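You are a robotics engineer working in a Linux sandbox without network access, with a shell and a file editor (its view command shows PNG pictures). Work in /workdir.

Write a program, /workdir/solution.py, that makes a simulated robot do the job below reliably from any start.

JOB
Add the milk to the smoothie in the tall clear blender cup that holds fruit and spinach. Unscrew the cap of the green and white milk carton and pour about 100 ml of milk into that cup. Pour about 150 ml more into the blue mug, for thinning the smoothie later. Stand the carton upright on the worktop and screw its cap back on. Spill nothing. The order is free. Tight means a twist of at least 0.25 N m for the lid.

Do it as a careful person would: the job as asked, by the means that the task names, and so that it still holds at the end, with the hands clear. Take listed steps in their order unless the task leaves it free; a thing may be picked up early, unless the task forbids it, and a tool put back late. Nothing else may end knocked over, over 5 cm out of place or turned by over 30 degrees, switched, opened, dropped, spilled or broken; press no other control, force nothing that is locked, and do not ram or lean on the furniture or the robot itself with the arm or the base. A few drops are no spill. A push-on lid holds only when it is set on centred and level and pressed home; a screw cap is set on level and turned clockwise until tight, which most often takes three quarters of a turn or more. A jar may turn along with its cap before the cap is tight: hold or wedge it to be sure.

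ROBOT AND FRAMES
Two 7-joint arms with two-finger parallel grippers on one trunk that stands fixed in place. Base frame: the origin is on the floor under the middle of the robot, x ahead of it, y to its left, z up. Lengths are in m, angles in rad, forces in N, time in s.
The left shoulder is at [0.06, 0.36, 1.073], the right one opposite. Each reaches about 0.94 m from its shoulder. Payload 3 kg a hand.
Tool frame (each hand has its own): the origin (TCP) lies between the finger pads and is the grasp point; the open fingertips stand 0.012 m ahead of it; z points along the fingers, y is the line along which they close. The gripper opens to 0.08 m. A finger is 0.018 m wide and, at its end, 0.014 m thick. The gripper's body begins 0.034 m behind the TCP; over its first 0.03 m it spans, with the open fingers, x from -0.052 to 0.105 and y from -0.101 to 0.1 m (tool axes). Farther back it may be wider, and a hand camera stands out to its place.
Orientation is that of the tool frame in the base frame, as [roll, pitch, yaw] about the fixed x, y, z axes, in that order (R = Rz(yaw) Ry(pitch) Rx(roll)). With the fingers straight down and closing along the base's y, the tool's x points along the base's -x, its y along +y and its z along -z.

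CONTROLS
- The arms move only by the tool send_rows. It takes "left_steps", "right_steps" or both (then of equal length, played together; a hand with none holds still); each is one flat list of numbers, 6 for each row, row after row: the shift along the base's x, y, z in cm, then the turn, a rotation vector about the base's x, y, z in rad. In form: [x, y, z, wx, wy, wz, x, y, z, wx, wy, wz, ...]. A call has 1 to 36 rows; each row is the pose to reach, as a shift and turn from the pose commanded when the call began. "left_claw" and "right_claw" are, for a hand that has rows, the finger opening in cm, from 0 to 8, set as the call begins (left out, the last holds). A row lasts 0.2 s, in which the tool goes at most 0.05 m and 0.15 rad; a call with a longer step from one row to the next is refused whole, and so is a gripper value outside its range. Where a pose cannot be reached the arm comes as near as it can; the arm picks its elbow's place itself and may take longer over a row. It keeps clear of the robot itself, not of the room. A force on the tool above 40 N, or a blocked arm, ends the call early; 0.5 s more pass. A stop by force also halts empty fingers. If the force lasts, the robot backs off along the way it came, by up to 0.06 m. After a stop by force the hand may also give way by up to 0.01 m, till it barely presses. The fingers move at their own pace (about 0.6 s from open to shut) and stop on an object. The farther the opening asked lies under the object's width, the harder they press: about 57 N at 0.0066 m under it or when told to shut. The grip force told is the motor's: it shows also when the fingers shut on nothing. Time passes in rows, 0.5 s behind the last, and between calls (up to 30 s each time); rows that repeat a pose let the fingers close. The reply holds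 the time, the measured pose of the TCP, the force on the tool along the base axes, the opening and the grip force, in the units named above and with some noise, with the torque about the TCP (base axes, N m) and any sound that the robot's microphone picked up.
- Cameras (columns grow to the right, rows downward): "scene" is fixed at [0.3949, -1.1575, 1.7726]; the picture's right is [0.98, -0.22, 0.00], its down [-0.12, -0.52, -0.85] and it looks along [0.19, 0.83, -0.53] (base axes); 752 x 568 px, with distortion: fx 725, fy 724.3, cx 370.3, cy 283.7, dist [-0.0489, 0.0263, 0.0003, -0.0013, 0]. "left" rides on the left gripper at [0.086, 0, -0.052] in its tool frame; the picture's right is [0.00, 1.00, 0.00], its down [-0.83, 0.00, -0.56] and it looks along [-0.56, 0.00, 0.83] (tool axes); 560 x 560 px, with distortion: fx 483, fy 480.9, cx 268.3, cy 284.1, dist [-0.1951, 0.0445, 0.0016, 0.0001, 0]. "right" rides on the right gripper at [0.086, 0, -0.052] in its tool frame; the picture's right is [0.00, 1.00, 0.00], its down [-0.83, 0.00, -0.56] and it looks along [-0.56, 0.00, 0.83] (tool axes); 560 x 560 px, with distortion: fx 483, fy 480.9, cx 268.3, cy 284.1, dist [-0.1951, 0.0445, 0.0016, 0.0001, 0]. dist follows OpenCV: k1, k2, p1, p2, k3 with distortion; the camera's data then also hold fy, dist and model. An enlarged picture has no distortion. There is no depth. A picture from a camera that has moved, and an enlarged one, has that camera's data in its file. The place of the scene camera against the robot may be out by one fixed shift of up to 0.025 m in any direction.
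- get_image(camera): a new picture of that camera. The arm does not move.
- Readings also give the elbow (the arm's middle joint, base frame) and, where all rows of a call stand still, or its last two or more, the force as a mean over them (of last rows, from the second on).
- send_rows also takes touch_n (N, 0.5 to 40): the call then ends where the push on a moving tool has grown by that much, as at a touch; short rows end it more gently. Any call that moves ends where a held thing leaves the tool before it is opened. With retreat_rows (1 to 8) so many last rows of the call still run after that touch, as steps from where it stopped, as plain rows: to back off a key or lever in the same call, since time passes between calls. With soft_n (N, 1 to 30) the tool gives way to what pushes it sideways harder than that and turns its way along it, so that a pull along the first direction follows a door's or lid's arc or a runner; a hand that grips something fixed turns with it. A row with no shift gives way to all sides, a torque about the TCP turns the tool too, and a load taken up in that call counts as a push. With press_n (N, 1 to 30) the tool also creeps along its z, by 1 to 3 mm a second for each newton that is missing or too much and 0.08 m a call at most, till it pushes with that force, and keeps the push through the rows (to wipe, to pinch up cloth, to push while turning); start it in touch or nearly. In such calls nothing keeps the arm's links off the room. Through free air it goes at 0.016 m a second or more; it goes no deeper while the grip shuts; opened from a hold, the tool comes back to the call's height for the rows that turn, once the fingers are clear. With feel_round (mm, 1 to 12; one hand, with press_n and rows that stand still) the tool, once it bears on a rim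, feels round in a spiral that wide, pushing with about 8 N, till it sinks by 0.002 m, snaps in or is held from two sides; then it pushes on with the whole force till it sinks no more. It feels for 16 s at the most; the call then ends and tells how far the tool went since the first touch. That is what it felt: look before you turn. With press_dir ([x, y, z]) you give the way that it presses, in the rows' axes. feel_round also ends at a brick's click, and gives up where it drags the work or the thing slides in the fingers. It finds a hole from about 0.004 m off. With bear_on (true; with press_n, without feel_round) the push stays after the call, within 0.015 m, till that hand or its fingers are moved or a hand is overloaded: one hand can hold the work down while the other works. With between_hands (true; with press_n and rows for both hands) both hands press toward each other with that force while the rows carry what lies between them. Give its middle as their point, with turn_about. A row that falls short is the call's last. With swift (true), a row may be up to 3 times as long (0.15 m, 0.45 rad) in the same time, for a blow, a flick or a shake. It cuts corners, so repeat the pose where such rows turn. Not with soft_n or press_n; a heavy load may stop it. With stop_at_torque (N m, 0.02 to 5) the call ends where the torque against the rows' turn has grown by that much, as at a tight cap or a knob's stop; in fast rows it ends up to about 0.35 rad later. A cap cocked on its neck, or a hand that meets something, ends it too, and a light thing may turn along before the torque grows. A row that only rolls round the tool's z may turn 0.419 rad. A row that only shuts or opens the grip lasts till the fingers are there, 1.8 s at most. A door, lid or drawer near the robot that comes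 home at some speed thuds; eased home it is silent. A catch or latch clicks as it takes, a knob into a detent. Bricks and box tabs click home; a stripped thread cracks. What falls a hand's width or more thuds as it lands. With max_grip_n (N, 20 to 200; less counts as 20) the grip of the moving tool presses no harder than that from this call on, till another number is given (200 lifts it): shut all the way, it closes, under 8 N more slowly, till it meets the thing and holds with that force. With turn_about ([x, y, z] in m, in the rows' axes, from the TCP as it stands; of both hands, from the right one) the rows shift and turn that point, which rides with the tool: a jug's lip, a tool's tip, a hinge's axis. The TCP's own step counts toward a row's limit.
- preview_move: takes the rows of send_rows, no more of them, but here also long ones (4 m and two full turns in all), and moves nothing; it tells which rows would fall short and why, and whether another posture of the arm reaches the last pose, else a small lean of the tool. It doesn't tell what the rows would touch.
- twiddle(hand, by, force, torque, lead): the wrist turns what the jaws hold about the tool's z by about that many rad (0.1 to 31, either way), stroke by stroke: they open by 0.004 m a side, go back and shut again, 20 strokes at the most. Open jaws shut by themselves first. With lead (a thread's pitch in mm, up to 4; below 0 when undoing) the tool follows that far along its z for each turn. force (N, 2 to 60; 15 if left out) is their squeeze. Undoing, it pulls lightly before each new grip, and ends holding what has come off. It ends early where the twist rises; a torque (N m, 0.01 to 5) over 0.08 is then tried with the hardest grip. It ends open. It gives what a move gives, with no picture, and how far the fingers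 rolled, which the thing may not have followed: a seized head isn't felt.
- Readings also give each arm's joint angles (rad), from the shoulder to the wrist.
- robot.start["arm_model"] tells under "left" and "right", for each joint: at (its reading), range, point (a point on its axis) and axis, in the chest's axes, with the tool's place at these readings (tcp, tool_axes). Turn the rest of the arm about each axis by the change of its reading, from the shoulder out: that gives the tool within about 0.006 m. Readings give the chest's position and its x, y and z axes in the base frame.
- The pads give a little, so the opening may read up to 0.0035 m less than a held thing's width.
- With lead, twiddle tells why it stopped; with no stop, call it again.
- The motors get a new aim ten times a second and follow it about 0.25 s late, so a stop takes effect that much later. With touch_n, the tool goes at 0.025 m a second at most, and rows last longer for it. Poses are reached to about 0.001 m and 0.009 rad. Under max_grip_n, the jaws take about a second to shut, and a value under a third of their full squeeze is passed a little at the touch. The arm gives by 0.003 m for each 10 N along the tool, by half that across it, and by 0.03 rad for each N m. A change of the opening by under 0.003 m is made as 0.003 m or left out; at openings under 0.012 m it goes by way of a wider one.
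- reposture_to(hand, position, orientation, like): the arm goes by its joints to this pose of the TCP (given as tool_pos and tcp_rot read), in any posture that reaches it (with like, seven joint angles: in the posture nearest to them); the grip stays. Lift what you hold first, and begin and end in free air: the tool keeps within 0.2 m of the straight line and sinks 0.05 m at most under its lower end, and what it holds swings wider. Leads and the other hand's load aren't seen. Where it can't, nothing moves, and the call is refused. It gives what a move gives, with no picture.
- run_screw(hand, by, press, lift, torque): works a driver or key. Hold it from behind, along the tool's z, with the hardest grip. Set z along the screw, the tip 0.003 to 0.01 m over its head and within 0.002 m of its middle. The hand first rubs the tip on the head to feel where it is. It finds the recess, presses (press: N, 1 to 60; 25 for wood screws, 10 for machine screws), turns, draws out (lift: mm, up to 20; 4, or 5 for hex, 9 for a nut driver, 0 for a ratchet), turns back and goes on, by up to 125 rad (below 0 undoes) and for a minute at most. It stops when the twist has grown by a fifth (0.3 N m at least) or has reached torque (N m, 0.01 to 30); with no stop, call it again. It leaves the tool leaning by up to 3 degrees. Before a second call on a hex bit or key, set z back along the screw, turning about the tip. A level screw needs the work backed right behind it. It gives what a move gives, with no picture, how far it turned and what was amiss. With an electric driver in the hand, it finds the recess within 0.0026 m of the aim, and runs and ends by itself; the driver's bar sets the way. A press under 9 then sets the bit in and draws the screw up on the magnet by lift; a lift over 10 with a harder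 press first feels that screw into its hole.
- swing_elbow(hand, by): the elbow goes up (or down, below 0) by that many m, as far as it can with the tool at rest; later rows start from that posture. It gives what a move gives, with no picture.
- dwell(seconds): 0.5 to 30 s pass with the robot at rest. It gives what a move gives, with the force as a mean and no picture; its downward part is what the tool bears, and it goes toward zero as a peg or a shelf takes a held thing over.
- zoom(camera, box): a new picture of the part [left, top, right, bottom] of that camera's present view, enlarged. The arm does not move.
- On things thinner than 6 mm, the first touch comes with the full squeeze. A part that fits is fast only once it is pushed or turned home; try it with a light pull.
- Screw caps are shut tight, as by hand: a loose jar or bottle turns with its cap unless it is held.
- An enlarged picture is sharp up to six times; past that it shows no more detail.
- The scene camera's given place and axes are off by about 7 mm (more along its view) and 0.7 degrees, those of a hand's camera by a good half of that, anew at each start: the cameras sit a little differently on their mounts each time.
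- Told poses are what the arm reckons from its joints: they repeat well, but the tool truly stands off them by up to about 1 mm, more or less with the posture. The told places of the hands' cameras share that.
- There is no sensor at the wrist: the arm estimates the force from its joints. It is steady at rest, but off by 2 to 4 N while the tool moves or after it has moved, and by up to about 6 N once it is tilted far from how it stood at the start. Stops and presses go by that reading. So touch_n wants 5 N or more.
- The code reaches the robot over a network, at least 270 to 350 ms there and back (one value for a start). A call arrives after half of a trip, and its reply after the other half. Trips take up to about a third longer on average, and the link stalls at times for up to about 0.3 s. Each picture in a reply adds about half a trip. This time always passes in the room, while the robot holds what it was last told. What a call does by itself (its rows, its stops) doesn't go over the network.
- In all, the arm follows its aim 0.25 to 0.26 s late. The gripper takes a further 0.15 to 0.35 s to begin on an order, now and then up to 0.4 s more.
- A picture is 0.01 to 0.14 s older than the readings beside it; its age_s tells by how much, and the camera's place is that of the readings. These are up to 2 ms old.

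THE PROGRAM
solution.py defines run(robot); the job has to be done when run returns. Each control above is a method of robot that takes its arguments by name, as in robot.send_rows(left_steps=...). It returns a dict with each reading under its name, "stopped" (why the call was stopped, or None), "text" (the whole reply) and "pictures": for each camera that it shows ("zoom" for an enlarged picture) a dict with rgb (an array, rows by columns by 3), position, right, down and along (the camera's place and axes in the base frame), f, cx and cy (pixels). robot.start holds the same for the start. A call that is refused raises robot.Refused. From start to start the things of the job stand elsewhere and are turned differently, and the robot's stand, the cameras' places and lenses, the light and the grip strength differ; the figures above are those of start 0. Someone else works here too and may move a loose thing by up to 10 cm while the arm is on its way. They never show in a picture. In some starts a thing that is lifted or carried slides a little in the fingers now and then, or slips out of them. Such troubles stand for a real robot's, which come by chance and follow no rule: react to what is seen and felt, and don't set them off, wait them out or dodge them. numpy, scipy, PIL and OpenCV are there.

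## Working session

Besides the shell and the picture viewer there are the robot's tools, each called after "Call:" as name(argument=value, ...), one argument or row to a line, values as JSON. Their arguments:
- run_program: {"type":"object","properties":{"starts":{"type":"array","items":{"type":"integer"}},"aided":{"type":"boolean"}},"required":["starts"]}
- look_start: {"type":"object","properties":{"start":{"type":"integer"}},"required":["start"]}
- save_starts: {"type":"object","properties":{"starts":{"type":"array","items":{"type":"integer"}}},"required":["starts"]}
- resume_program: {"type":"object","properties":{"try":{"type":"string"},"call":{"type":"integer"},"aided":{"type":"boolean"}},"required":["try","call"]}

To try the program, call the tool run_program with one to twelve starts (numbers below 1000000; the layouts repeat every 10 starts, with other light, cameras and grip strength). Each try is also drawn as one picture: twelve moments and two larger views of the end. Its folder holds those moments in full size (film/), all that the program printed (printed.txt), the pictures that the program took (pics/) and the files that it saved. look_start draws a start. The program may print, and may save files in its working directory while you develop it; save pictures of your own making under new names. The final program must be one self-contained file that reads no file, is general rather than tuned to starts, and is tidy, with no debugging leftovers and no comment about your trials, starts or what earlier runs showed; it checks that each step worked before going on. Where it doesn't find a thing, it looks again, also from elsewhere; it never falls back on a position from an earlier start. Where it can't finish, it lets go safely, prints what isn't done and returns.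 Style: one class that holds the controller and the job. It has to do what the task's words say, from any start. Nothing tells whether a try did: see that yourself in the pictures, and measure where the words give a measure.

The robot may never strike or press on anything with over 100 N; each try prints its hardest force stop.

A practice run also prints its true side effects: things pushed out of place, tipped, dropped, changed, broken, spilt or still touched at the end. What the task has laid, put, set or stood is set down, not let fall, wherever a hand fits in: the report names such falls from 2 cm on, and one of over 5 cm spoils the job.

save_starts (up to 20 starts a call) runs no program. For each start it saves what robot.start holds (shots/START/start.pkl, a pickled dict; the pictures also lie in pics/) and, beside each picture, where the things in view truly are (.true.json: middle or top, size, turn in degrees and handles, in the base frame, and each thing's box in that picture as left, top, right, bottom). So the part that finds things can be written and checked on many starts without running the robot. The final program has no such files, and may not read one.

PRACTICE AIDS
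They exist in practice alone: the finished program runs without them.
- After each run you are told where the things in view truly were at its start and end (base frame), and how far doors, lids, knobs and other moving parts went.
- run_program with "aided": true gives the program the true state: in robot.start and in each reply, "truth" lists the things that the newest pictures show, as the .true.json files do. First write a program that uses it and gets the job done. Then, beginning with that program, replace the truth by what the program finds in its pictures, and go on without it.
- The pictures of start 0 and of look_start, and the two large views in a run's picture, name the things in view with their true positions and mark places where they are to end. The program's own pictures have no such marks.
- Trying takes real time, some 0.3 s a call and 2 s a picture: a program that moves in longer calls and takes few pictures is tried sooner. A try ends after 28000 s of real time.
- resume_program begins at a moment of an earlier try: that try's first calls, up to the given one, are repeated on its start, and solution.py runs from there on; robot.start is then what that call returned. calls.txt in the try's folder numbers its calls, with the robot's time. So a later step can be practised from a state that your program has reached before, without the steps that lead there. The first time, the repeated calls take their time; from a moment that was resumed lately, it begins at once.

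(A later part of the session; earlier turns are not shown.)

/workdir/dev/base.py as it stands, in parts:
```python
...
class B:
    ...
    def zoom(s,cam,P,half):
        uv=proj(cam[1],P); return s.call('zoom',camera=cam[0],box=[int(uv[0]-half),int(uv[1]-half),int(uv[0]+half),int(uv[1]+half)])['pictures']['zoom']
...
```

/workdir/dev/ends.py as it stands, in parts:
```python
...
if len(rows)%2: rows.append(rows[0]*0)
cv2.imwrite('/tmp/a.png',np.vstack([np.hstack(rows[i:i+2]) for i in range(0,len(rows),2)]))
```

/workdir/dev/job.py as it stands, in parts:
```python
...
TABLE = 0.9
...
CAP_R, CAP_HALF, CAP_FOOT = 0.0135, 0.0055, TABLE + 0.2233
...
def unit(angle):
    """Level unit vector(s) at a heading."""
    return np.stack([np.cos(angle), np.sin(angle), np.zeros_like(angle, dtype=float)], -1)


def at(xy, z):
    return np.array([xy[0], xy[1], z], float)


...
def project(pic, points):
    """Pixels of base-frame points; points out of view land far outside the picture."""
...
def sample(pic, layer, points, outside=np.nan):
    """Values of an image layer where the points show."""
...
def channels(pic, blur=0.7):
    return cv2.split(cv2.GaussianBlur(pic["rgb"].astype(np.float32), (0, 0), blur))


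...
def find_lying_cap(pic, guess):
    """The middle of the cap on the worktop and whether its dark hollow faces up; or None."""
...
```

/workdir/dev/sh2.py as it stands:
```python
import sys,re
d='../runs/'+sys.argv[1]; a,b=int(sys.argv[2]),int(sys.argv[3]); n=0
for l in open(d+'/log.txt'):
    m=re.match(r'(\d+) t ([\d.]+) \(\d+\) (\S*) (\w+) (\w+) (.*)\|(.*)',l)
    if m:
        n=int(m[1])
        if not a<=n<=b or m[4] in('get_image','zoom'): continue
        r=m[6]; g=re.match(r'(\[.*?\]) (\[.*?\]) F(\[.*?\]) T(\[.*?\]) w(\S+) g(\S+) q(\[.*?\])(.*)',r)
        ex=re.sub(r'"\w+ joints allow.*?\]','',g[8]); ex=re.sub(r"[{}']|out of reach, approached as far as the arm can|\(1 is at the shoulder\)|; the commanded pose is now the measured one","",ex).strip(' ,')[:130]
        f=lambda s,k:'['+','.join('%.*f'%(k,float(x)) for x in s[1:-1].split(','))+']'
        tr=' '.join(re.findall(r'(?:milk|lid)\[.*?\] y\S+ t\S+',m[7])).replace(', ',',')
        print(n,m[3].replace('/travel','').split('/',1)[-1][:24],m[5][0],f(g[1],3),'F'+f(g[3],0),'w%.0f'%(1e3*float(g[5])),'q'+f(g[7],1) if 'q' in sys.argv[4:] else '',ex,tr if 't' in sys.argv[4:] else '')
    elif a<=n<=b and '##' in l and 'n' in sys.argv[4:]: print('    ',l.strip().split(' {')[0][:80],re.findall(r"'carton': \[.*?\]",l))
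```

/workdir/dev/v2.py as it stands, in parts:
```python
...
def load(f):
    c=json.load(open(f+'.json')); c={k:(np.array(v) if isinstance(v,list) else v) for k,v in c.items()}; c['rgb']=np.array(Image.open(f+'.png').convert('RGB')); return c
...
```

Call:
run_program(
  starts=[80,81,82,83,84,85,86,87,88,89],
  aided=true,
)

```text
start 80: the program ran to its end; ended at 356 s after 142 calls; force stops 0; side effects: none; picture: runs/013_start80/film.png
truly, at the start (base frame, m): milk carton middle [0.634, -0.488, 1.016], turned -69.0 degrees; tall blender cup middle [0.856, -0.001, 0.969], turned -75.0 degrees; mug middle [0.602, 0.237, 0.947], turned 173.0 degrees; worktop top [0.86, -0.14, 0.9], turned -90.0 degrees; lid middle [0.634, -0.488, 1.131], turned -69.0 degrees
truly, at the end (base frame, m): milk carton middle [0.571, 0.001, 1.016], turned 0.0 degrees; tall blender cup middle [0.856, -0.001, 0.969], turned -75.0 degrees; mug middle [0.602, 0.237, 0.947], turned 173.0 degrees; worktop top [0.86, -0.14, 0.9], turned -90.0 degrees; lid middle [0.571, 0.001, 1.131], turned 87.0 degrees
truly, parts that move: pulse key slides from 0 (shut) to 4 (open) mm: -0 at the start, -0 to -0 on the way, -0 at the end; honey lid turns from 0 (shut) to 165 (open) degrees: 123.2 at the start, 123.2 to 123.2 on the way, 123.2 at the end; speed dial turns from 0 (shut) to 110 (open) degrees: 0 at the start, 0 to 0 on the way, 0 at the end; safety collar slides from 0 (shut) to 2 (open) mm: -0 at the start, -0 to -0 on the way, -0 at the end; drive coupling turns from 0 (shut) to 360 (open) degrees: -0 at the start, -0 to -0 on the way, -0 at the end; kitchen scale tare button slides from 0 (shut) to 2 (open) mm: -0 at the start, -0 to -0 on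 the way, -0 at the end; top drawer slides from 0 (shut) to 615 (open) mm: 0 at the start, 0 to 0 on the way, 0 at the end; second drawer slides from 0 (shut) to 615 (open) mm: 0 at the start, 0 to 0 on the way, 0 at the end
Not done: about 0 ml of 100 ml of milk went into the cup.
Not done: about 0 ml of 150 ml of milk went into the mug.
The carton is closed.
ended t 355.6 wall 837

start 81: the program ran to its end; ended at 832 s after 256 calls; force stops 0; side effects: none; picture: runs/013_start81/film.png
truly, at the start (base frame, m): milk carton middle [0.691, -0.01, 1.016], turned -154.0 degrees; tall blender cup middle [0.856, 0.049, 0.969], turned -75.0 degrees; mug middle [0.67, 0.264, 0.947], turned 65.0 degrees; worktop top [0.86, -0.09, 0.9], turned -90.0 degrees; lid middle [0.691, -0.01, 1.131], turned -154.0 degrees
truly, at the end (base frame, m): milk carton middle [0.574, -0.001, 1.016], turned 180.0 degrees; tall blender cup middle [0.856, 0.049, 0.969], turned -75.0 degrees; mug middle [0.67, 0.264, 0.947], turned 65.0 degrees; worktop top [0.86, -0.09, 0.9], turned -90.0 degrees
truly, parts that move: pulse key slides from 0 (shut) to 4 (open) mm: -0 at the start, -0 to -0 on the way, -0 at the end; speed dial turns from 0 (shut) to 110 (open) degrees: 0 at the start, 0 to 0 on the way, 0 at the end; safety collar slides from 0 (shut) to 2 (open) mm: -0 at the start, -0 to -0 on the way, -0 at the end; honey lid turns from 0 (shut) to 165 (open) degrees: 123.2 at the start, 123.2 to 123.2 on the way, 123.2 at the end; kitchen scale tare button slides from 0 (shut) to 2 (open) mm: -0 at the start, -0 to -0 on the way, -0 at the end; top drawer slides from 0 (shut) to 615 (open) mm: 0 at the start, 0 to 0 on the way, 0 at the end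; second drawer slides from 0 (shut) to 615 (open) mm: 0 at the start, 0 to 0 on the way, 0 at the end; left cupboard door turns from 0 (shut) to 108 (open) degrees: 0 at the start, 0 to 0 on the way, 0 at the end
dropped from [0.6712, 0.363, 1.2259] to [0.606, 0.364, 0.905] 0
Stopped: the cap does not go on tight.
Not done: about 0 ml of 100 ml of milk went into the cup.
Not done: about 0 ml of 150 ml of milk went into the mug.
Not done: the carton's cap is not screwed on.
ended t 831.8 wall 2161

start 82: the program ran to its end; ended at 491 s after 200 calls; force stops 0; side effects: none; picture: runs/013_start82/film.png
truly, at the start (base frame, m): milk carton middle [0.634, -0.011, 1.016], turned 57.0 degrees; tall blender cup middle [0.806, 0.099, 0.969], turned -75.0 degrees; mug middle [0.575, 0.43, 0.947], turned 18.0 degrees; worktop top [0.81, -0.04, 0.9], turned -90.0 degrees; lid middle [0.634, -0.011, 1.131], turned 57.0 degrees
truly, at the end (base frame, m): milk carton middle [0.574, 0.0, 1.016], turned 1.0 degrees; tall blender cup middle [0.806, 0.099, 0.969], turned -75.0 degrees; mug middle [0.575, 0.43, 0.947], turned 18.0 degrees; worktop top [0.81, -0.04, 0.9], turned -90.0 degrees; lid middle [0.574, 0.0, 1.131], turned 92.0 degrees
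truly, parts that move: pulse key slides from 0 (shut) to 4 (open) mm: -0 at the start, -0 to -0 on the way, -0 at the end; speed dial turns from 0 (shut) to 110 (open) degrees: 0 at the start, 0 to 0 on the way, 0 at the end
laid {'name': 'lid', 'centre': [0.603, -0.001, 0.905], 'size': [0.027, 0.027, 0.011], 'yaw': 124.0, 'tilt': 180, 'foot_top_z': [0.9, 0.911]}
Not done: about 0 ml of 100 ml of milk went into the cup.
Not done: about 0 ml of 150 ml of milk went into the mug.
The carton is closed.
ended t 490.9 wall 1127

start 83: the program ran to its end; ended at 410 s after 184 calls; force stops 0; side effects: none; picture: runs/013_start83/film.png
truly, at the start (base frame, m): milk carton middle [0.679, -0.092, 1.016], turned 26.0 degrees; tall blender cup middle [0.806, -0.001, 0.969], turned -75.0 degrees; mug middle [0.59, 0.08, 0.947], turned 75.0 degrees; worktop top [0.81, -0.14, 0.9], turned -90.0 degrees; lid middle [0.679, -0.092, 1.131], turned 26.0 degrees
truly, at the end (base frame, m): milk carton middle [0.541, -0.079, 1.016], turned 1.0 degrees; tall blender cup middle [0.806, -0.001, 0.969], turned -75.0 degrees; mug middle [0.59, 0.08, 0.947], turned 75.0 degrees; worktop top [0.81, -0.14, 0.9], turned -90.0 degrees; lid middle [0.541, -0.079, 1.131], turned 90.0 degrees
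faked slide
faked slide
Done: about 99 ml of 100 ml of milk went into the cup.
Done: about 150 ml of 150 ml of milk went into the mug.
The carton is closed.
ended t 410.2 wall 2150

start 84: the program ran to its end; ended at 468 s after 226 calls; force stops 0; side effects: none; picture: runs/013_start84/film.png
truly, at the start (base frame, m): milk carton middle [0.64, -0.408, 1.016], turned -39.0 degrees; tall blender cup middle [0.906, 0.048, 0.969], turned -75.0 degrees; mug middle [0.685, -0.02, 0.947], turned 5.0 degrees; worktop top [0.91, -0.09, 0.9], turned -90.0 degrees; lid middle [0.64, -0.408, 1.131], turned -39.0 degrees
truly, at the end (base frame, m): milk carton middle [0.577, -0.103, 1.016], turned 1.0 degrees; tall blender cup middle [0.906, 0.048, 0.969], turned -75.0 degrees; mug middle [0.685, -0.02, 0.947], turned 5.0 degrees; worktop top [0.91, -0.09, 0.9], turned -90.0 degrees; lid middle [0.577, -0.103, 1.131], turned 89.0 degrees
truly, parts that move: honey lid turns from 0 (shut) to 165 (open) degrees: 123.2 at the start, 123.2 to 123.2 on the way, 123.2 at the end; pulse key slides from 0 (shut) to 4 (open) mm: -0 at the start, -0 to -0 on the way, -0 at the end; speed dial turns from 0 (shut) to 110 (open) degrees: 0 at the start, 0 to 0 on the way, 0 at the end; safety collar slides from 0 (shut) to 2 (open) mm: -0 at the start, -0 to -0 on the way, -0 at the end; drive coupling turns from 0 (shut) to 360 (open) degrees: -0 at the start, -0 to -0 on the way, -0 at the end; kitchen scale tare button slides from 0 (shut) to 2 (open) mm: -0 at the start, -0 to -0 on the way, -0 at the end; top drawer slides from 0 (shut) to 615 (open) mm: 0 at the start, 0 to 0 on the way, 0 at the end
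faked slide
faked slide
Done: about 100 ml of 100 ml of milk went into the cup.
Done: about 150 ml of 150 ml of milk went into the mug.
The carton is closed.
ended t 468.3 wall 2595

start 85: the program ran to its end; ended at 441 s after 201 calls; force stops 0; side effects: mug was pushed out of place; milk carton/cap is still touched; picture: runs/013_start85/film.png
truly, at the start (base frame, m): milk carton middle [0.56, -0.295, 1.016], turned -170.0 degrees; tall blender cup middle [0.856, 0.049, 0.969], turned -75.0 degrees; mug middle [0.566, 0.334, 0.947], turned 157.0 degrees; worktop top [0.86, -0.09, 0.9], turned -90.0 degrees; lid middle [0.56, -0.295, 1.131], turned -170.0 degrees; spinach leaf middle [0.844, 0.054, 1.0], turned -81.0 degrees; spinach leaf middle [0.856, 0.074, 1.0], turned 31.0 degrees; spinach leaf middle [0.859, 0.045, 1.008], turned 46.0 degrees; spinach leaf middle [0.855, 0.066, 0.995], turned 1.0 degrees; spinach leaf middle [0.843, 0.047, 0.987], turned 86.0 degrees; spinach leaf middle [0.859, 0.03, 1.006], turned -41.0 degrees; spinach leaf middle [0.871, 0.053, 0.994], turned -117.0 degrees; spinach leaf middle [0.874, 0.034, 1.005], turned -7.0 degrees; spinach leaf middle [0.879, 0.047, 1.005], turned 87.0 degrees; spinach leaf middle [0.884, 0.057, 0.995], turned 117.0 degrees
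truly, at the end (base frame, m): milk carton middle [0.57, -0.002, 1.017], turned -180.0 degrees; tall blender cup middle [0.856, 0.049, 0.969], turned -74.0 degrees; mug middle [0.548, 0.269, 0.947], turned 165.0 degrees; worktop top [0.86, -0.09, 0.9], turned -90.0 degrees; pulse key middle [0.955, -0.003, 1.037], slid to -0.0 (shut 0.0, open 0.004); speed dial middle [0.968, -0.05, 1.036], turned to 0.0 degrees (shut 0.0, open 110.0); spinach leaf middle [0.861, 0.028, 1.001], turned -38.0 degrees; spinach leaf middle [0.865, 0.046, 1.002], turned 74.0 degrees; spinach leaf middle [0.876, 0.034, 0.999], turned 7.0 degrees; spinach leaf middle [0.844, 0.052, 0.997], turned -77.0 degrees; honey bottle middle [0.868, -0.093, 0.966], turned 138.0 degrees; safety collar middle [1.011, -0.008, 1.076], slid to -0.0 (shut 0.0, open 0.002); spinach leaf middle [0.856, 0.073, 0.997], turned 35.0 degrees; drive coupling middle [1.011, -0.008, 1.048], turned to -0.0 degrees (shut 0.0, open 360.0); honey lid middle [0.924, -0.027, 0.949], turned to 123.2 degrees (shut 0.0, open 165.0); honey cap middle [0.898, -0.051, 0.93], turned 138.0 degrees
truly, parts that move: pulse key slides from 0 (shut) to 4 (open) mm: -0 at the start, -0 to -0 on the way, -0 at the end; kitchen scale tare button slides from 0 (shut) to 2 (open) mm: -0 at the start, -0 to -0 on the way, -0 at the end; top drawer slides from 0 (shut) to 615 (open) mm: 0 at the start, 0 to 0 on the way, 0 at the end; speed dial turns from 0 (shut) to 110 (open) degrees: 0 at the start, 0 to 0 on the way, 0 at the end; safety collar slides from 0 (shut) to 2 (open) mm: -0 at the start, -0 to -0 on the way, -0 at the end; drive coupling turns from 0 (shut) to 360 (open) degrees: -0 at the start, -0 to -0 on the way, -0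 at the end; honey lid turns from 0 (shut) to 165 (open) degrees: 123.2 at the start, 123.2 to 123.2 on the way, 123.2 at the end
cut cup 46.152123128377866
Stopped: the left hand does not reach its goal.
cut mug 66.92584642846803
Not done: about 46 ml of 100 ml of milk went into the cup.
Done: about 149 ml of 150 ml of milk went into the mug.
The carton is closed.
ended t 370.3 wall 2346
weigh RuntimeError('the left hand was stopped on its way: stopped in row 23 (left hand): the arm was blocked (forearm on something outside); the commanded p

start 86: the program ran to its end; ended at 439 s after 203 calls; force stops 0; side effects: avocado piece was pushed out of place; spinach leaf was pushed out of place; spinach leaf was pushed out of place; spinach leaf was pushed out of place; mango chunk was pushed out of place; spinach leaf was pushed out of place; picture: runs/013_start86/film.png
truly, at the start (base frame, m): milk carton middle [0.522, -0.236, 1.016], turned -101.0 degrees; tall blender cup middle [0.856, 0.098, 0.969], turned -75.0 degrees; mug middle [0.611, 0.283, 0.947], turned 27.0 degrees; worktop top [0.86, -0.04, 0.9], turned -90.0 degrees; lid middle [0.522, -0.236, 1.131], turned -101.0 degrees; spinach leaf middle [0.859, 0.095, 1.008], turned 46.0 degrees
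truly, at the end (base frame, m): milk carton middle [0.565, 0.0, 1.016], turned 0.0 degrees; tall blender cup middle [0.856, 0.092, 0.969], turned -77.0 degrees; mug middle [0.614, 0.282, 0.947], turned 30.0 degrees; worktop top [0.86, -0.04, 0.9], turned -90.0 degrees; lid middle [0.565, 0.0, 1.131], turned 89.0 degrees
truly, parts that move: honey lid turns from 0 (shut) to 165 (open) degrees: 123.2 at the start, 123.2 to 123.2 on the way, 123.2 at the end; pulse key slides from 0 (shut) to 4 (open) mm: -0 at the start, -0 to -0 on the way, -0 at the end; speed dial turns from 0 (shut) to 110 (open) degrees: 0 at the start, 0 to 0 on the way, 0 at the end; safety collar slides from 0 (shut) to 2 (open) mm: -0 at the start, -0 to -0 on the way, -0 at the end; kitchen scale tare button slides from 0 (shut) to 2 (open) mm: -0 at the start, -0 to -0 on the way, -0 at the end; top drawer slides from 0 (shut) to 615 (open) mm: 0 at the start, 0 to 0 on the way, 0 at the end; second drawer slides from 0 (shut) to 615 (open) mm: 0 at the start, 0 to 0 on the way, 0 at the end
cut cup 66.29365140714498
Stopped: not found: the cup.
cut mug 123.38741554203921
Not done: about 66 ml of 100 ml of milk went into the cup.
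Done: about 150 ml of 150 ml of milk went into the mug.
The carton is closed.
ended t 340.2 wall 2167

start 87: the program ran to its end; ended at 235 s after 117 calls; force stops 0; side effects: none; picture: runs/013_start87/film.png
truly, at the start (base frame, m): milk carton middle [0.73, -0.347, 1.016], turned 21.0 degrees; tall blender cup middle [0.906, -0.002, 0.969], turned -75.0 degrees; mug middle [0.63, 0.272, 0.947], turned -59.0 degrees; worktop top [0.91, -0.14, 0.9], turned -90.0 degrees; lid middle [0.73, -0.347, 1.131], turned 21.0 degrees
truly, at the end (base frame, m): milk carton middle [0.599, -0.421, 1.016], turned -1.0 degrees; tall blender cup middle [0.906, -0.002, 0.969], turned -75.0 degrees; mug middle [0.63, 0.272, 0.947], turned -59.0 degrees; worktop top [0.91, -0.14, 0.9], turned -90.0 degrees; lid middle [0.629, -0.422, 1.125], turned -5.0 degrees
truly, parts that move: speed dial turns from 0 (shut) to 110 (open) degrees: 0 at the start, 0 to 0 on the way, 0 at the end; pulse key slides from 0 (shut) to 4 (open) mm: -0 at the start, -0 to -0 on the way, -0 at the end; honey lid turns from 0 (shut) to 165 (open) degrees: 123.2 at the start, 123.2 to 123.2 on the way, 123.2 at the end
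dropped from [0.6021, -0.0001, 1.195] to [0.618, 0.001, 1.132] 35
Stopped: not found: the cap.
Not done: about 0 ml of 100 ml of milk went into the cup.
Not done: about 0 ml of 150 ml of milk went into the mug.
Not done: the carton's cap is not screwed on.
ended t 234.6 wall 498

start 88: the program ran to its end; ended at 488 s after 210 calls; force stops 0; side effects: none; picture: runs/013_start88/film.png
truly, at the start (base frame, m): milk carton middle [0.739, -0.186, 1.016], turned 37.0 degrees; tall blender cup middle [0.856, 0.048, 0.969], turned -75.0 degrees; mug middle [0.54, 0.308, 0.947], turned -58.0 degrees; worktop top [0.86, -0.09, 0.9], turned -90.0 degrees; lid middle [0.739, -0.186, 1.131], turned 37.0 degrees
truly, at the end (base frame, m): milk carton middle [0.567, 0.0, 1.016], turned 0.0 degrees; tall blender cup middle [0.856, 0.048, 0.969], turned -75.0 degrees; mug middle [0.54, 0.308, 0.947], turned -58.0 degrees; worktop top [0.86, -0.09, 0.9], turned -90.0 degrees; lid middle [0.567, 0.0, 1.131], turned -118.0 degrees
truly, parts that move: speed dial turns from 0 (shut) to 110 (open) degrees: 0 at the start, 0 to 0 on the way, 0 at the end; pulse key slides from 0 (shut) to 4 (open) mm: -0 at the start, -0 to -0 on the way, -0 at the end; safety collar slides from 0 (shut) to 2 (open) mm: -0 at the start, -0 to -0 on the way, -0 at the end; honey lid turns from 0 (shut) to 165 (open) degrees: 123.2 at the start, 123.2 to 123.2 on the way, 123.2 at the end; kitchen scale tare button slides from 0 (shut) to 2 (open) mm: -0 at the start, -0 to -0 on the way, -0 at the end
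top slide -> False 0.0653
dropped from [0.8079, 0.2287, 1.0976] to [0.782, 0.185, 0.905] 180
Not done: about 0 ml of 100 ml of milk went into the cup.
Not done: about 0 ml of 150 ml of milk went into the mug.
The carton is closed.
ended t 487.7 wall 1106

start 89: the program ran to its end; ended at 505 s after 199 calls; force stops 0; side effects: none; picture: runs/013_start89/film.png
truly, at the start (base frame, m): milk carton middle [0.635, -0.213, 1.016], turned 84.0 degrees; tall blender cup middle [0.856, 0.049, 0.969], turned -75.0 degrees; mug middle [0.627, 0.307, 0.947], turned 65.0 degrees; worktop top [0.86, -0.09, 0.9], turned -90.0 degrees; lid middle [0.635, -0.213, 1.131], turned 84.0 degrees
truly, at the end (base frame, m): milk carton middle [0.569, 0.001, 1.016], turned -180.0 degrees; tall blender cup middle [0.856, 0.049, 0.969], turned -75.0 degrees; mug middle [0.627, 0.307, 0.947], turned 65.0 degrees; worktop top [0.86, -0.09, 0.9], turned -90.0 degrees; lid middle [0.569, 0.001, 1.131], turned -90.0 degrees
laid {'name': 'lid', 'centre': [0.6, 0.0, 0.906], 'size': [0.027, 0.027, 0.011], 'yaw': -57.0, 'tilt': 179, 'foot_top_z': [0.9, 0.912]}
Not done: about 0 ml of 100 ml of milk went into the cup.
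Not done: about 0 ml of 150 ml of milk went into the mug.
The carton is closed.
ended t 504.7 wall 1177
```

```bash
cd /workdir/dev; grep -n "dwell" ../runs/013_start81/log.txt | cut -c1-40; python3 sh2.py 013_start81 60 150 t n | cut -c1-260
```

```text
68:53 t 127.7 (3) go/serve/drop dwell ri
60 go_to_lookout r [0.390,-0.269,1.430] F[0,1,-0] w80   milk[0.574,-0.001,1.016] y-180.0 t0
61 go_to_lookout l [0.390,0.250,1.430] F[2,2,-2] w0   milk[0.574,-0.001,1.016] y-180.0 t0
62 go_to_lookout r [0.390,-0.271,1.431] F[0,1,-0] w80   milk[0.574,-0.001,1.016] y-180.0 t0
     ## scan['right', ['carton']] -> [] ["'carton': [0.574, -0.0011]"]
64 sight_carton r [0.574,-0.001,1.220] F[0,0,-0] w80   milk[0.574,-0.001,1.016] y-180.0 t0
66 sight_carton r [0.573,0.007,1.220] F[2,1,0] w80   milk[0.574,-0.001,1.016] y-180.0 t0
68 sight_carton r [0.580,-0.002,1.168] F[2,0,0] w80   milk[0.574,-0.001,1.016] y-180.0 t0
     ## sight_carton['right'] -> True ["'carton': [0.5723, -0.0009]"]
70 carry_by_top r [0.573,-0.000,1.162] F[2,1,1] w80   milk[0.574,-0.001,1.016] y-180.0 t0 lid[0.606,0.364,0.905] y84.0 t0
     ## glance['right'] -> 0.0001790714759552946 ["'carton': [0.5725, -0.0009]"]
72 stand_aside/carry_by_top r [0.572,-0.001,1.107] F[1,2,1] w80   milk[0.574,-0.001,1.016] y-180.0 t0 lid[0.606,0.364,0.905] y84.0 t0
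73 grip_carton/set_claw r [0.572,-0.001,1.107] F[1,1,0] w66   milk[0.574,-0.002,1.016] y-180.0 t0 lid[0.606,0.364,0.905] y84.0 t0
     ## scan['left', ['mug', 'cup']] -> [] ["'carton': [0.5725, -0.0009]"]
     ## choose_spot[] -> None ["'carton': [0.5725, -0.0009]"]
76 carry/carry r [0.573,-0.001,1.129] F[0,0,-10] w66   milk[0.574,-0.002,1.039] y-180.0 t0 lid[0.606,0.364,0.905] y84.0 t0
78 carry/carry r [0.572,-0.420,1.129] F[1,1,-9] w66   milk[0.573,-0.42,1.039] y180.0 t0
80 carry_by_top/lower_carto r [0.573,-0.420,1.107] F[0,1,-1] w66   milk[0.574,-0.421,1.017] y180.0 t0
     ## lower_carton[] -> -0.00019999999999997797 ["'carton': [0.5725, -0.0009]"]
81 carry_by_top/set_claw r [0.573,-0.420,1.107] F[0,1,0] w80   milk[0.574,-0.421,1.016] y180.0 t0
82 carry_by_top r [0.572,-0.420,1.174] F[1,2,-0] w80   milk[0.574,-0.421,1.016] y180.0 t0
83 go_to_lookout r [0.390,-0.270,1.430] F[1,-0,-2] w80   milk[0.574,-0.421,1.016] y180.0 t0
84 go_to_lookout l [0.390,0.250,1.431] F[1,1,-1] w0   milk[0.574,-0.421,1.016] y180.0 t0
     ## scan['left', ['cap']] -> [] ["'carton': [0.573, -0.42]"]
86 pick_up_cap/set_claw l [0.390,0.250,1.431] F[1,1,-1] w45   milk[0.574,-0.421,1.016] y180.0 t0
87 move_clear l [0.606,0.360,0.973] F[-1,2,-2] w45   milk[0.574,-0.421,1.016] y180.0 t0 lid[0.606,0.364,0.905] y84.0 t0
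90 pick_up_cap l [0.605,0.364,0.939] F[0,2,2] w45   milk[0.574,-0.421,1.016] y180.0 t0 lid[0.606,0.364,0.905] y84.0 t0
91 fetch_cap/pick_up_cap l [0.605,0.363,0.914] F[2,2,3] w45   milk[0.574,-0.421,1.016] y180.0 t0 lid[0.606,0.364,0.905] y84.0 t0
92 pick_up_cap/set_claw l [0.605,0.363,0.913] F[2,2,3] w26   milk[0.574,-0.421,1.016] y180.0 t0 lid[0.605,0.363,0.906] y84.0 t0
93 pick_up_cap l [0.604,0.364,0.963] F[2,3,-2] w26   milk[0.574,-0.421,1.016] y180.0 t0 lid[0.604,0.363,0.955] y84.0 t0
     ## pick_up_cap[] -> left ["'carton': [0.573, -0.42]"]
94 move_clear l [0.603,0.000,0.938] F[-0,1,0] w26   milk[0.574,-0.421,1.016] y180.0 t0 lid[0.603,0.0,0.93] y87.0 t0
95 fetch_cap/put_cap_down l [0.603,-0.000,0.914] F[0,2,1] w26   milk[0.574,-0.421,1.016] y180.0 t0 lid[0.604,-0.001,0.906] y88.0 t0
96 put_cap_down/set_claw l [0.603,-0.000,0.914] F[0,2,1] w45   milk[0.574,-0.421,1.016] y180.0 t0 lid[0.604,-0.001,0.905] y88.0 t0
97 move_clear l [0.603,0.000,1.163] F[2,-0,-2] w45   milk[0.574,-0.421,1.016] y180.0 t0 lid[0.604,-0.001,0.905] y88.0 t0
98 go_to_lookout l [0.390,0.250,1.429] F[1,1,-2] w45   milk[0.574,-0.421,1.016] y180.0 t0
99 go_to_lookout r [0.390,-0.270,1.430] F[1,0,-1] w80   milk[0.574,-0.421,1.016] y180.0 t0
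     ## scan['right', ['cap']] -> [] ["'carton': [0.573, -0.42]"]
101 pick_up_cap/set_claw r [0.390,-0.270,1.430] F[1,0,-1] w45   milk[0.574,-0.421,1.016] y180.0 t0
102 move_clear r [0.604,0.000,0.973] F[1,0,1] w45   milk[0.574,-0.421,1.016] y180.0 t0 lid[0.604,-0.001,0.905] y88.0 t0
105 pick_up_cap r [0.601,-0.002,0.939] F[2,2,2] w45   milk[0.574,-0.421,1.016] y180.0 t0 lid[0.604,-0.001,0.905] y88.0 t0
106 fetch_cap/pick_up_cap r [0.602,-0.001,0.913] F[1,1,0] w45   milk[0.574,-0.421,1.016] y180.0 t0 lid[0.604,-0.001,0.905] y88.0 t0
107 pick_up_cap/set_claw r [0.602,-0.001,0.913] F[1,1,0] w26   milk[0.574,-0.421,1.016] y180.0 t0 lid[0.604,0.0,0.906] y88.0 t0
108 pick_up_cap r [0.602,-0.002,0.964] F[1,-1,-0] w26   milk[0.574,-0.421,1.016] y180.0 t0 lid[0.604,-0.001,0.956] y88.0 t0
     ## pick_up_cap[] -> right ["'carton': [0.573, -0.42]"]
109 go_to_lookout l [0.390,0.251,1.431] F[1,-0,-1] w45   milk[0.574,-0.421,1.016] y180.0 t0 lid[0.604,-0.001,0.956] y88.0 t0
110 go_to_lookout r [0.390,-0.270,1.430] F[1,1,-0] w26   milk[0.574,-0.421,1.016] y180.0 t0 lid[0.393,-0.27,1.421] y49.0 t6
111 pass_cap r [0.550,-0.139,1.321] F[-0,0,0] w26   milk[0.574,-0.421,1.016] y180.0 t0 lid[0.551,-0.132,1.316] y149.0 t47
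112 pass_cap r [0.549,-0.007,1.315] F[-0,4,1] w26   milk[0.574,-0.421,1.016] y180.0 t0 lid[0.552,0.0,1.32] y-30.0 t119
113 pass_cap l [0.549,0.051,1.348] F[3,4,-2] w45   milk[0.574,-0.421,1.016] y180.0 t0 lid[0.552,0.0,1.32] y-30.0 t119
114 fetch_cap/pass_cap l [0.551,0.007,1.323] F[2,5,-2] w45   milk[0.574,-0.421,1.016] y180.0 t0 lid[0.552,0.0,1.32] y-30.0 t119
115 pass_cap/set_claw l [0.552,0.008,1.323] F[4,7,-2] w26   milk[0.574,-0.421,1.016] y180.0 t0 lid[0.552,0.001,1.32] y-30.0 t119
116 pass_cap/set_claw r [0.550,-0.007,1.316] F[-0,4,0] w45   milk[0.574,-0.421,1.016] y180.0 t0 lid[0.551,0.0,1.32] y-30.0 t119
117 pass_cap l [0.550,0.051,1.348] F[1,2,-2] w26   milk[0.574,-0.421,1.016] y180.0 t0 lid[0.55,0.044,1.345] y-30.0 t119
118 go_to_lookout l [0.391,0.250,1.430] F[2,-0,-1] w26   milk[0.574,-0.421,1.016] y180.0 t0 lid[0.392,0.25,1.423] y41.0 t175
119 pass_cap r [0.550,-0.098,1.320] F[-1,4,1] w45   milk[0.574,-0.421,1.016] y180.0 t0 lid[0.391,0.25,1.422] y41.0 t175
120 pass_cap r [0.549,-0.180,1.321] F[0,1,-0] w45   milk[0.574,-0.421,1.016] y180.0 t0 lid[0.391,0.25,1.422] y41.0 t175
121 go_to_lookout r [0.391,-0.270,1.430] F[1,2,-1] w45   milk[0.574,-0.421,1.016] y180.0 t0 lid[0.392,0.25,1.422] y41.0 t175
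122 go_to_lookout l [0.390,0.250,1.430] F[0,3,0] w26   milk[0.574,-0.421,1.016] y180.0 t0 lid[0.392,0.25,1.422] y40.0 t175
123 go_to_lookout r [0.390,-0.269,1.429] F[2,1,-1] w45   milk[0.574,-0.421,1.016] y180.0 t0 lid[0.392,0.25,1.422] y40.0 t175
     ## scan['right', ['carton']] -> [] ["'carton': [0.572, -0.4211]"]
125 sight_carton r [0.572,-0.421,1.220] F[0,1,1] w45   milk[0.574,-0.421,1.016] y180.0 t0 lid[0.391,0.25,1.422] y40.0 t175
127 sight_carton r [0.572,-0.412,1.221] F[2,2,-0] w45   milk[0.574,-0.421,1.016] y180.0 t0 lid[0.391,0.25,1.422] y40.0 t175
129 sight_carton r [0.580,-0.421,1.167] F[-0,2,-2] w45   milk[0.574,-0.421,1.016] y180.0 t0 lid[0.391,0.25,1.422] y40.0 t175
     ## sight_carton['right'] -> True ["'carton': [0.5725, -0.4203]"]
131 carry_by_top r [0.573,-0.419,1.162] F[2,1,-1] w45   milk[0.574,-0.421,1.016] y180.0 t0 lid[0.391,0.25,1.422] y40.0 t175
     ## glance['right'] -> 0.00013902981156720847 ["'carton': [0.5724, -0.4203]"]
133 take_carton/carry_by_top r [0.573,-0.421,1.133] F[0,0,2] w45  stopped: "stopped in row 10 (right hand): the force on the tool changed by as much as was asked; the commanded pose now lies on th milk[0.574,-0.421,1.016] y180.0 t0 lid[0.391,0.25,1.422] y40.0 
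134 carry_by_top/set_claw r [0.573,-0.421,1.133] F[0,0,1] w80   milk[0.574,-0.421,1.016] y180.0 t0 lid[0.391,0.25,1.422] y40.0 t175
135 carry_by_top r [0.572,-0.421,1.203] F[0,1,-1] w80   milk[0.574,-0.421,1.016] y180.0 t0 lid[0.391,0.249,1.422] y40.0 t175
136 go_to_lookout l [0.390,0.250,1.430] F[1,-0,1] w26   milk[0.574,-0.421,1.016] y180.0 t0 lid[0.391,0.25,1.422] y40.0 t175
137 go_to_lookout r [0.390,-0.270,1.430] F[0,1,-0] w80   milk[0.574,-0.421,1.016] y180.0 t0 lid[0.391,0.249,1.422] y40.0 t175
     ## scan['right', ['carton']] -> [] ["'carton': [0.572, -0.4223]"]
139 sight_carton r [0.572,-0.422,1.220] F[-0,2,1] w80   milk[0.574,-0.421,1.016] y180.0 t0 lid[0.391,0.249,1.422] y40.0 t175
141 sight_carton r [0.573,-0.413,1.220] F[1,2,1] w80   milk[0.574,-0.421,1.016] y180.0 t0 lid[0.391,0.25,1.422] y40.0 t175
143 sight_carton r [0.581,-0.421,1.168] F[-0,1,1] w80   milk[0.574,-0.421,1.016] y180.0 t0 lid[0.391,0.25,1.422] y40.0 t175
     ## sight_carton['right'] -> True ["'carton': [0.5728, -0.4205]"]
145 carry_by_top r [0.573,-0.419,1.162] F[-0,-1,1] w80   milk[0.574,-0.421,1.016] y180.0 t0 lid[0.391,0.25,1.422] y40.0 t175
     ## glance['right'] -> 0.000389010659379415 ["'carton': [0.5725, -0.4205]"]
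147 take_carton/carry_by_top r [0.573,-0.421,1.106] F[2,0,-0] w80   milk[0.574,-0.421,1.016] y180.0 t0 lid[0.391,0.25,1.422] y40.0 t175
148 grip_carton/set_claw r [0.573,-0.421,1.107] F[1,2,-1] w66   milk[0.574,-0.421,1.017] y180.0 t0 lid[0.391,0.25,1.422] y40.0 t175
     ## scan['left', ['mug', 'cup']] -> [] ["'carton': [0.5725, -0.4205]"]
     ## choose_spot[] -> None ["'carton': [0.5725, -0.4205]"]
```

```bash
cd /workdir/dev; cat > t61.py <<'E'
import cv2,glob,sys,pickle,numpy as np,job
from job import *
ims=[]
for f in sorted(glob.glob('../runs/*/*pick_up_cap*zoom.pkl')):
    p=pickle.load(open(f,'rb')); T=p['truth'].get('lid')
    if not T: continue
    r=find_lying_cap(p,p['place']['cap']); 
    if r is None: print(f,None); continue
    top=at(r[0],TABLE+2*CAP_HALF)
    rings = top + unit(np.radians(np.arange(0, 360, 6.0))) * np.array([0.012, 0.009, 0.007, 0.005])[:, None, None]
    light = sample(p, channels(p)[1], rings, 0)
    print(f[8:30],T['tilt'],r[1],np.round(np.percentile(light[1:],25)/np.median(light[0]),2),np.round(1e3*(r[0]-T['centre'][:2])))
    im=cv2.resize(p['rgb'][...,::-1],(240,240)); im=np.uint8(np.clip(im*(150/np.median(im)),0,255)); cv2.putText(im,'%s t%d %s'%(f[8:11]+f[17:19],T['tilt'],r[1]),(5,20),0,0.6,(0,0,255),2); ims.append(im)
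ims=ims[-30:]
while len(ims)%6: ims.append(ims[0]*0)
cv2.imwrite('/tmp/a.png',np.vstack([np.hstack(ims[i:i+6]) for i in range(0,len(ims),6)]))
E
python3 t61.py
```

```text
009_start50/059_recove 180 True 0.45 [0. 1.]
009_start50/066_recove 180 True 0.47 [1. 1.]
009_start50/073_recove 180 True 0.47 [0. 1.]
009_start50/080_recove 180 True 0.46 [1. 1.]
009_start50/087_recove 180 True 0.45 [1. 1.]
009_start50/094_recove 180 True 0.47 [1. 1.]
010_start62/052_serve_ 0 False 0.83 [1. 3.]
010_start64/052_fetch_ 0 False 0.87 [-1.  1.]
010_start65/052_serve_ 0 False 0.83 [1. 1.]
010_start67/052_serve_ 0 False 0.83 [0. 1.]
010_start69/057_fetch_ 0 False 0.79 [2. 1.]
013_start80/088_fetch_ 0 False 0.76 [-1.  2.]
013_start81/089_fetch_ 0 True 0.63 [-2. -0.]
013_start81/104_fetch_ 0 True 0.58 [-2. -0.]
013_start82/104_fetch_ 180 True 0.55 [ 2. -0.]
013_start88/114_fetch_ 180 True 0.56 [-0.  1.]
```

View /tmp/a.png

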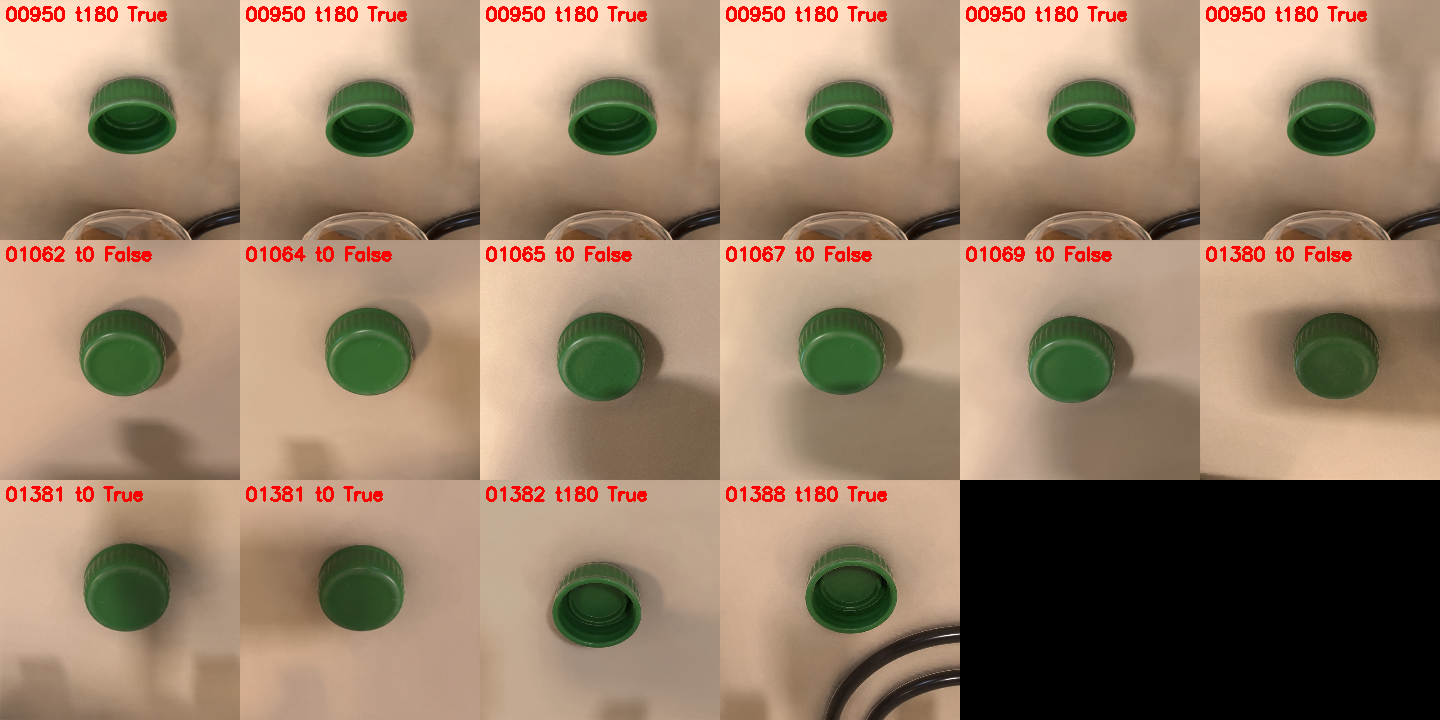

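```bash
cd /workdir/dev; cat > t62.py <<'E'
import cv2,glob,sys,pickle,numpy as np,job
from job import *
np.set_printoptions(precision=2,suppress=True,linewidth=200)
for f in sorted(glob.glob('../runs/*/*pick_up_cap*zoom.pkl')):
    p=pickle.load(open(f,'rb')); T=p['truth'].get('lid') or {'tilt':-1}
    r=find_lying_cap(p,p['place']['cap']); 
    if r is None: print(f,None); continue
    top=at(r[0],TABLE+2*CAP_HALF)
    radii=np.arange(0.003,0.0131,0.0005)
    rings = top + unit(np.radians(np.arange(0, 360, 6.0))) * radii[:, None, None]
    light = np.log(sample(p, channels(p,1.5)[1], rings, 0)+5)
    steps=light[2:]-light[:-2]
    print(f[8:22],T['tilt'],'rim',np.round(np.percentile(steps[12:].max(0),[25,50]),2),'tv',np.round(np.median(abs(np.diff(light[:13],axis=0)).sum(0)),2), 'mean',np.round(np.median(steps,1)[10:],2))
E
python3 t62.py
```

```text
009_start50/05 180 rim [0.14 0.37] tv 0.6 mean [0.06 0.04 0.07 0.12 0.17 0.12 0.06 0.03 0.02]
009_start50/06 180 rim [0.13 0.37] tv 0.59 mean [0.07 0.05 0.09 0.11 0.17 0.12 0.06 0.03 0.02]
009_start50/07 180 rim [0.16 0.36] tv 0.59 mean [0.06 0.04 0.07 0.08 0.15 0.13 0.07 0.03 0.02]
009_start50/08 180 rim [0.16 0.36] tv 0.6 mean [0.06 0.04 0.06 0.09 0.15 0.15 0.09 0.03 0.02]
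009_start50/08 180 rim [0.13 0.37] tv 0.61 mean [0.07 0.04 0.07 0.1  0.13 0.12 0.06 0.03 0.02]
009_start50/09 180 rim [0.13 0.36] tv 0.6 mean [0.07 0.04 0.05 0.09 0.15 0.12 0.06 0.03 0.01]
010_start62/05 0 rim [0.1  0.28] tv 0.08 mean [-0.    0.    0.01  0.06  0.06  0.1   0.03  0.11  0.01]
010_start64/05 0 rim [0.13 0.3 ] tv 0.07 mean [-0.01 -0.    0.01  0.05  0.06  0.09  0.1   0.19  0.02]
010_start65/05 0 rim [0.1  0.16] tv 0.14 mean [-0.02 -0.01  0.02  0.06  0.08  0.04  0.01 -0.01  0.04]
010_start67/05 0 rim [0.1 0.2] tv 0.09 mean [-0.03 -0.01  0.02  0.06  0.08  0.08  0.08  0.04  0.01]
010_start69/05 0 rim [0.13 0.23] tv 0.07 mean [-0.02 -0.    0.02  0.07  0.07  0.07  0.05  0.08  0.01]
013_start80/08 0 rim [0.08 0.21] tv 0.14 mean [ 0.    0.02  0.04  0.05  0.09  0.06  0.1   0.02 -0.01]
013_start81/08 0 rim [0.13 0.35] tv 0.11 mean [0.01 0.   0.03 0.06 0.09 0.09 0.12 0.1  0.02]
013_start81/10 0 rim [0.14 0.32] tv 0.08 mean [-0.    0.01  0.02  0.07  0.12  0.14  0.19  0.03  0.01]
013_start82/10 180 rim [0.17 0.41] tv 0.6 mean [0.01 0.02 0.06 0.01 0.06 0.11 0.18 0.1  0.08]
013_start82/11 -1 rim [0.03 0.19] tv 0.73 mean [0.08 0.09 0.02 0.02 0.01 0.01 0.01 0.01 0.01]
013_start88/11 180 rim [0.07 0.41] tv 0.61 mean [0.03 0.04 0.04 0.03 0.   0.09 0.21 0.16 0.08]
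013_start88/12 -1 rim [0.08 0.35] tv 0.55 mean [0.07 0.05 0.08 0.04 0.02 0.01 0.01 0.01 0.01]
013_start89/10 -1 rim [0.09 0.41] tv 0.73 mean [0.02 0.04 0.06 0.02 0.04 0.14 0.19 0.11 0.05]
013_start89/11 -1 rim [0.03 0.1 ] tv 0.99 mean [0.09 0.04 0.05 0.03 0.02 0.01 0.01 0.01 0.01]
```

```bash
cd /workdir/dev; python3 sh2.py 013_start81 165 215 t | cut -c1-250 | sed 's/milk\[[^]]*\] y[^ ]* t0//' | head -60
```

```text
165 hold_from_side/close_fro r [0.573,-0.007,1.025] F[-0,2,0] w80    lid[0.577,0.0,1.188] y48.0 t179
166 grip_carton/set_claw r [0.573,-0.007,1.025] F[0,3,1] w67    lid[0.577,0.0,1.188] y48.0 t179
169 move_watcher l [0.578,-0.002,1.195] F[-0,0,0] w26    lid[0.578,-0.002,1.187] y47.0 t179
173 set_cap_on l [0.576,-0.002,1.149] F[0,1,2] w26    lid[0.577,-0.002,1.141] y47.0 t176
174 screw_on/set_cap_on l [0.575,-0.002,1.147] F[2,1,9] w26  the left tool went since the first touch: [-0.0006, -0.0002, 0.0]  lid[0.576,-0.002,1.139] y46.0 t176
175 set_cap_on/set_claw l [0.575,-0.002,1.147] F[2,0,0] w45    lid[0.577,-0.002,1.139] y46.0 t180
176 set_cap_on l [0.575,-0.002,1.138] F[2,2,0] w45    lid[0.577,-0.002,1.139] y46.0 t180
177 set_cap_on l [0.575,-0.001,1.140] F[2,2,-1] w45    lid[0.577,-0.002,1.139] y46.0 t180
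178 set_cap_on/set_claw l [0.575,-0.001,1.141] F[1,2,-1] w26    lid[0.577,-0.001,1.139] y47.0 t179
179 screw_on/set_cap_on l [0.575,-0.001,1.140] F[1,2,6] w26    lid[0.576,-0.001,1.138] y47.0 t180
180 screw_on l [0.575,-0.001,1.140] F[-0,1,0] w41  fingers rolled: 12.008, strokes: 5  lid[0.576,0.0,1.138] y79.0 t180
181 screw_on l [0.575,-0.001,1.170] F[0,-0,0] w41    lid[0.576,0.0,1.138] y79.0 t180
182 screw_on l [0.575,-0.001,1.169] F[0,3,-0] w41    lid[0.576,0.0,1.138] y79.0 t180
183 unscrew l [0.575,-0.001,1.161] F[2,1,2] w45    lid[0.576,0.0,1.138] y79.0 t180
184 screw_on/unscrew l [0.575,-0.002,1.138] F[2,1,2] w45    lid[0.576,0.0,1.138] y79.0 t180
185 unscrew/set_claw l [0.575,-0.002,1.139] F[2,2,3] w26    lid[0.576,-0.002,1.139] y80.0 t175
186 screw_on/unscrew l [0.573,-0.002,1.145] F[1,1,-1] w26  stopped: it has come off its thread and is still held, fingers rolled: -4.189, strokes: 2  lid[0.573,-0.003,1.145] y-41.0 t179
187 unscrew l [0.573,-0.001,1.175] F[1,0,-3] w26    lid[0.573,-0.002,1.176] y-41.0 t179
188 move_watcher l [0.579,-0.003,1.195] F[-0,2,0] w26    lid[0.577,-0.003,1.195] y-100.0 t179
192 move_watcher l [0.577,-0.002,1.195] F[2,1,-0] w26    lid[0.576,-0.002,1.196] y-100.0 t179
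196 set_cap_on l [0.574,-0.002,1.152] F[2,0,2] w26    lid[0.573,-0.002,1.152] y-100.0 t179
197 screw_on/set_cap_on l [0.574,-0.002,1.138] F[2,1,10] w26  the left tool went since the first touch: [0.0002, -0.0003, 0.0]  lid[0.573,-0.002,1.139] y-100.0 t179
198 screw_on l [0.573,-0.001,1.138] F[-0,2,-1] w41  fingers rolled: 12.008, strokes: 5  lid[0.571,-0.003,1.139] y-56.0 t180
199 screw_on l [0.573,-0.001,1.169] F[-1,-0,-1] w41    lid[0.571,-0.003,1.138] y-56.0 t180
200 screw_on l [0.574,-0.002,1.168] F[2,2,-0] w41    lid[0.571,-0.003,1.138] y-56.0 t180
201 unscrew l [0.574,-0.001,1.161] F[0,2,2] w45    lid[0.571,-0.003,1.138] y-56.0 t180
202 screw_on/unscrew l [0.574,-0.002,1.138] F[1,1,0] w45    lid[0.571,-0.003,1.138] y-56.0 t180
203 unscrew/set_claw l [0.575,-0.002,1.139] F[1,0,1] w26    lid[0.571,-0.002,1.14] y-56.0 t177
204 screw_on/unscrew l [0.573,-0.002,1.145] F[-1,0,-1] w26  stopped: it has come off its thread and is still held, fingers rolled: -4.189, strokes: 2  lid[0.573,-0.001,1.145] y178.0 t180
205 unscrew l [0.572,-0.001,1.175] F[0,2,-1] w26    lid[0.573,0.0,1.175] y178.0 t180
206 move_watcher l [0.578,-0.002,1.195] F[-1,3,3] w26    lid[0.579,-0.002,1.194] y118.0 t180
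210 move_watcher l [0.579,-0.002,1.195] F[-1,2,3] w26    lid[0.58,-0.002,1.194] y117.0 t179
214 set_cap_on l [0.572,-0.002,1.151] F[0,1,0] w26    lid[0.573,-0.002,1.151] y118.0 t179
215 screw_on/set_cap_on l [0.572,-0.002,1.139] F[4,1,8] w26  the left tool went since the first touch: [-0.0006, 0.0002, 0.0]  lid[0.573,-0.002,1.139] y117.0 t180
```

```bash
cd /workdir/dev; cat > t61.py <<'E'
import cv2,glob,sys,pickle,numpy as np,job
from job import *
ims=[]
for f in sorted(glob.glob('../runs/013_start8[289]/*pick_up_cap*zoom.pkl')):
    p=pickle.load(open(f,'rb'))
    r=find_lying_cap(p,p['place']['cap']); 
    top=at(r[0],TABLE+2*CAP_HALF); im=p['rgb'][...,::-1].copy()
    for u,v in project(p,top+unit(np.radians(np.arange(0,360,15.)))*CAP_R): cv2.circle(im,(int(u),int(v)),2,(0,0,255),-1)
    im=cv2.resize(im,(300,300)); cv2.putText(im,f[17:23],(5,20),0,0.6,(0,0,255),2); ims.append(im)
cv2.imwrite('/tmp/a.png',np.vstack([np.hstack(ims[i:i+3]) for i in range(0,len(ims),3)]))
E
python3 t61.py; python3 sh2.py 013_start82 100 125 t | cut -c1-250 | sed 's/milk\[[^]]*\] y[^ ]* t0//'
```

```text
101 pick_up_cap/set_claw l [0.390,0.250,1.429] F[-1,-1,0] w45   
102 move_clear l [0.601,0.002,0.974] F[-1,-1,-0] w45    lid[0.603,-0.001,0.905] y124.0 t180
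105 pick_up_cap l [0.605,-0.001,0.939] F[0,-1,0] w45    lid[0.603,-0.001,0.905] y124.0 t180
106 fetch_cap/pick_up_cap l [0.605,-0.001,0.913] F[0,-1,0] w45    lid[0.603,-0.001,0.905] y124.0 t180
107 pick_up_cap/set_claw l [0.605,-0.001,0.913] F[1,-1,0] w26    lid[0.603,0.0,0.906] y124.0 t180
108 pick_up_cap l [0.604,-0.001,0.964] F[0,0,-0] w26    lid[0.602,0.0,0.956] y124.0 t180
109 move_clear l [0.603,-0.000,0.939] F[-1,-1,1] w26    lid[0.601,0.0,0.93] y121.0 t179
110 fetch_cap/put_cap_down l [0.603,0.000,0.915] F[-2,0,4] w26    lid[0.601,0.001,0.906] y121.0 t179
111 put_cap_down/set_claw l [0.604,0.000,0.915] F[-1,-1,-0] w45   
112 move_clear l [0.603,0.000,1.161] F[-2,-0,-0] w45   
113 go_to_lookout l [0.390,0.251,1.430] F[-0,0,-1] w45   
114 go_to_lookout r [0.390,-0.270,1.430] F[-1,0,-1] w45   
116 pick_up_cap/set_claw r [0.390,-0.270,1.430] F[-0,0,-0] w45   
117 move_clear r [0.605,0.003,0.974] F[0,0,-1] w45   
120 pick_up_cap r [0.603,0.004,0.939] F[-0,0,-0] w45   
121 fetch_cap/pick_up_cap r [0.604,0.002,0.913] F[-0,1,-2] w45   
122 pick_up_cap/set_claw r [0.604,0.003,0.913] F[0,2,-1] w26    lid[0.602,0.001,0.906] y121.0 t180
123 pick_up_cap r [0.604,0.003,0.963] F[0,0,-1] w26    lid[0.602,0.002,0.955] y121.0 t180
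124 go_to_lookout l [0.390,0.250,1.430] F[2,-0,-1] w45    lid[0.602,0.002,0.956] y121.0 t180
125 go_to_lookout r [0.390,-0.270,1.430] F[0,2,-1] w26    lid[0.388,-0.27,1.422] y87.0 t174
```

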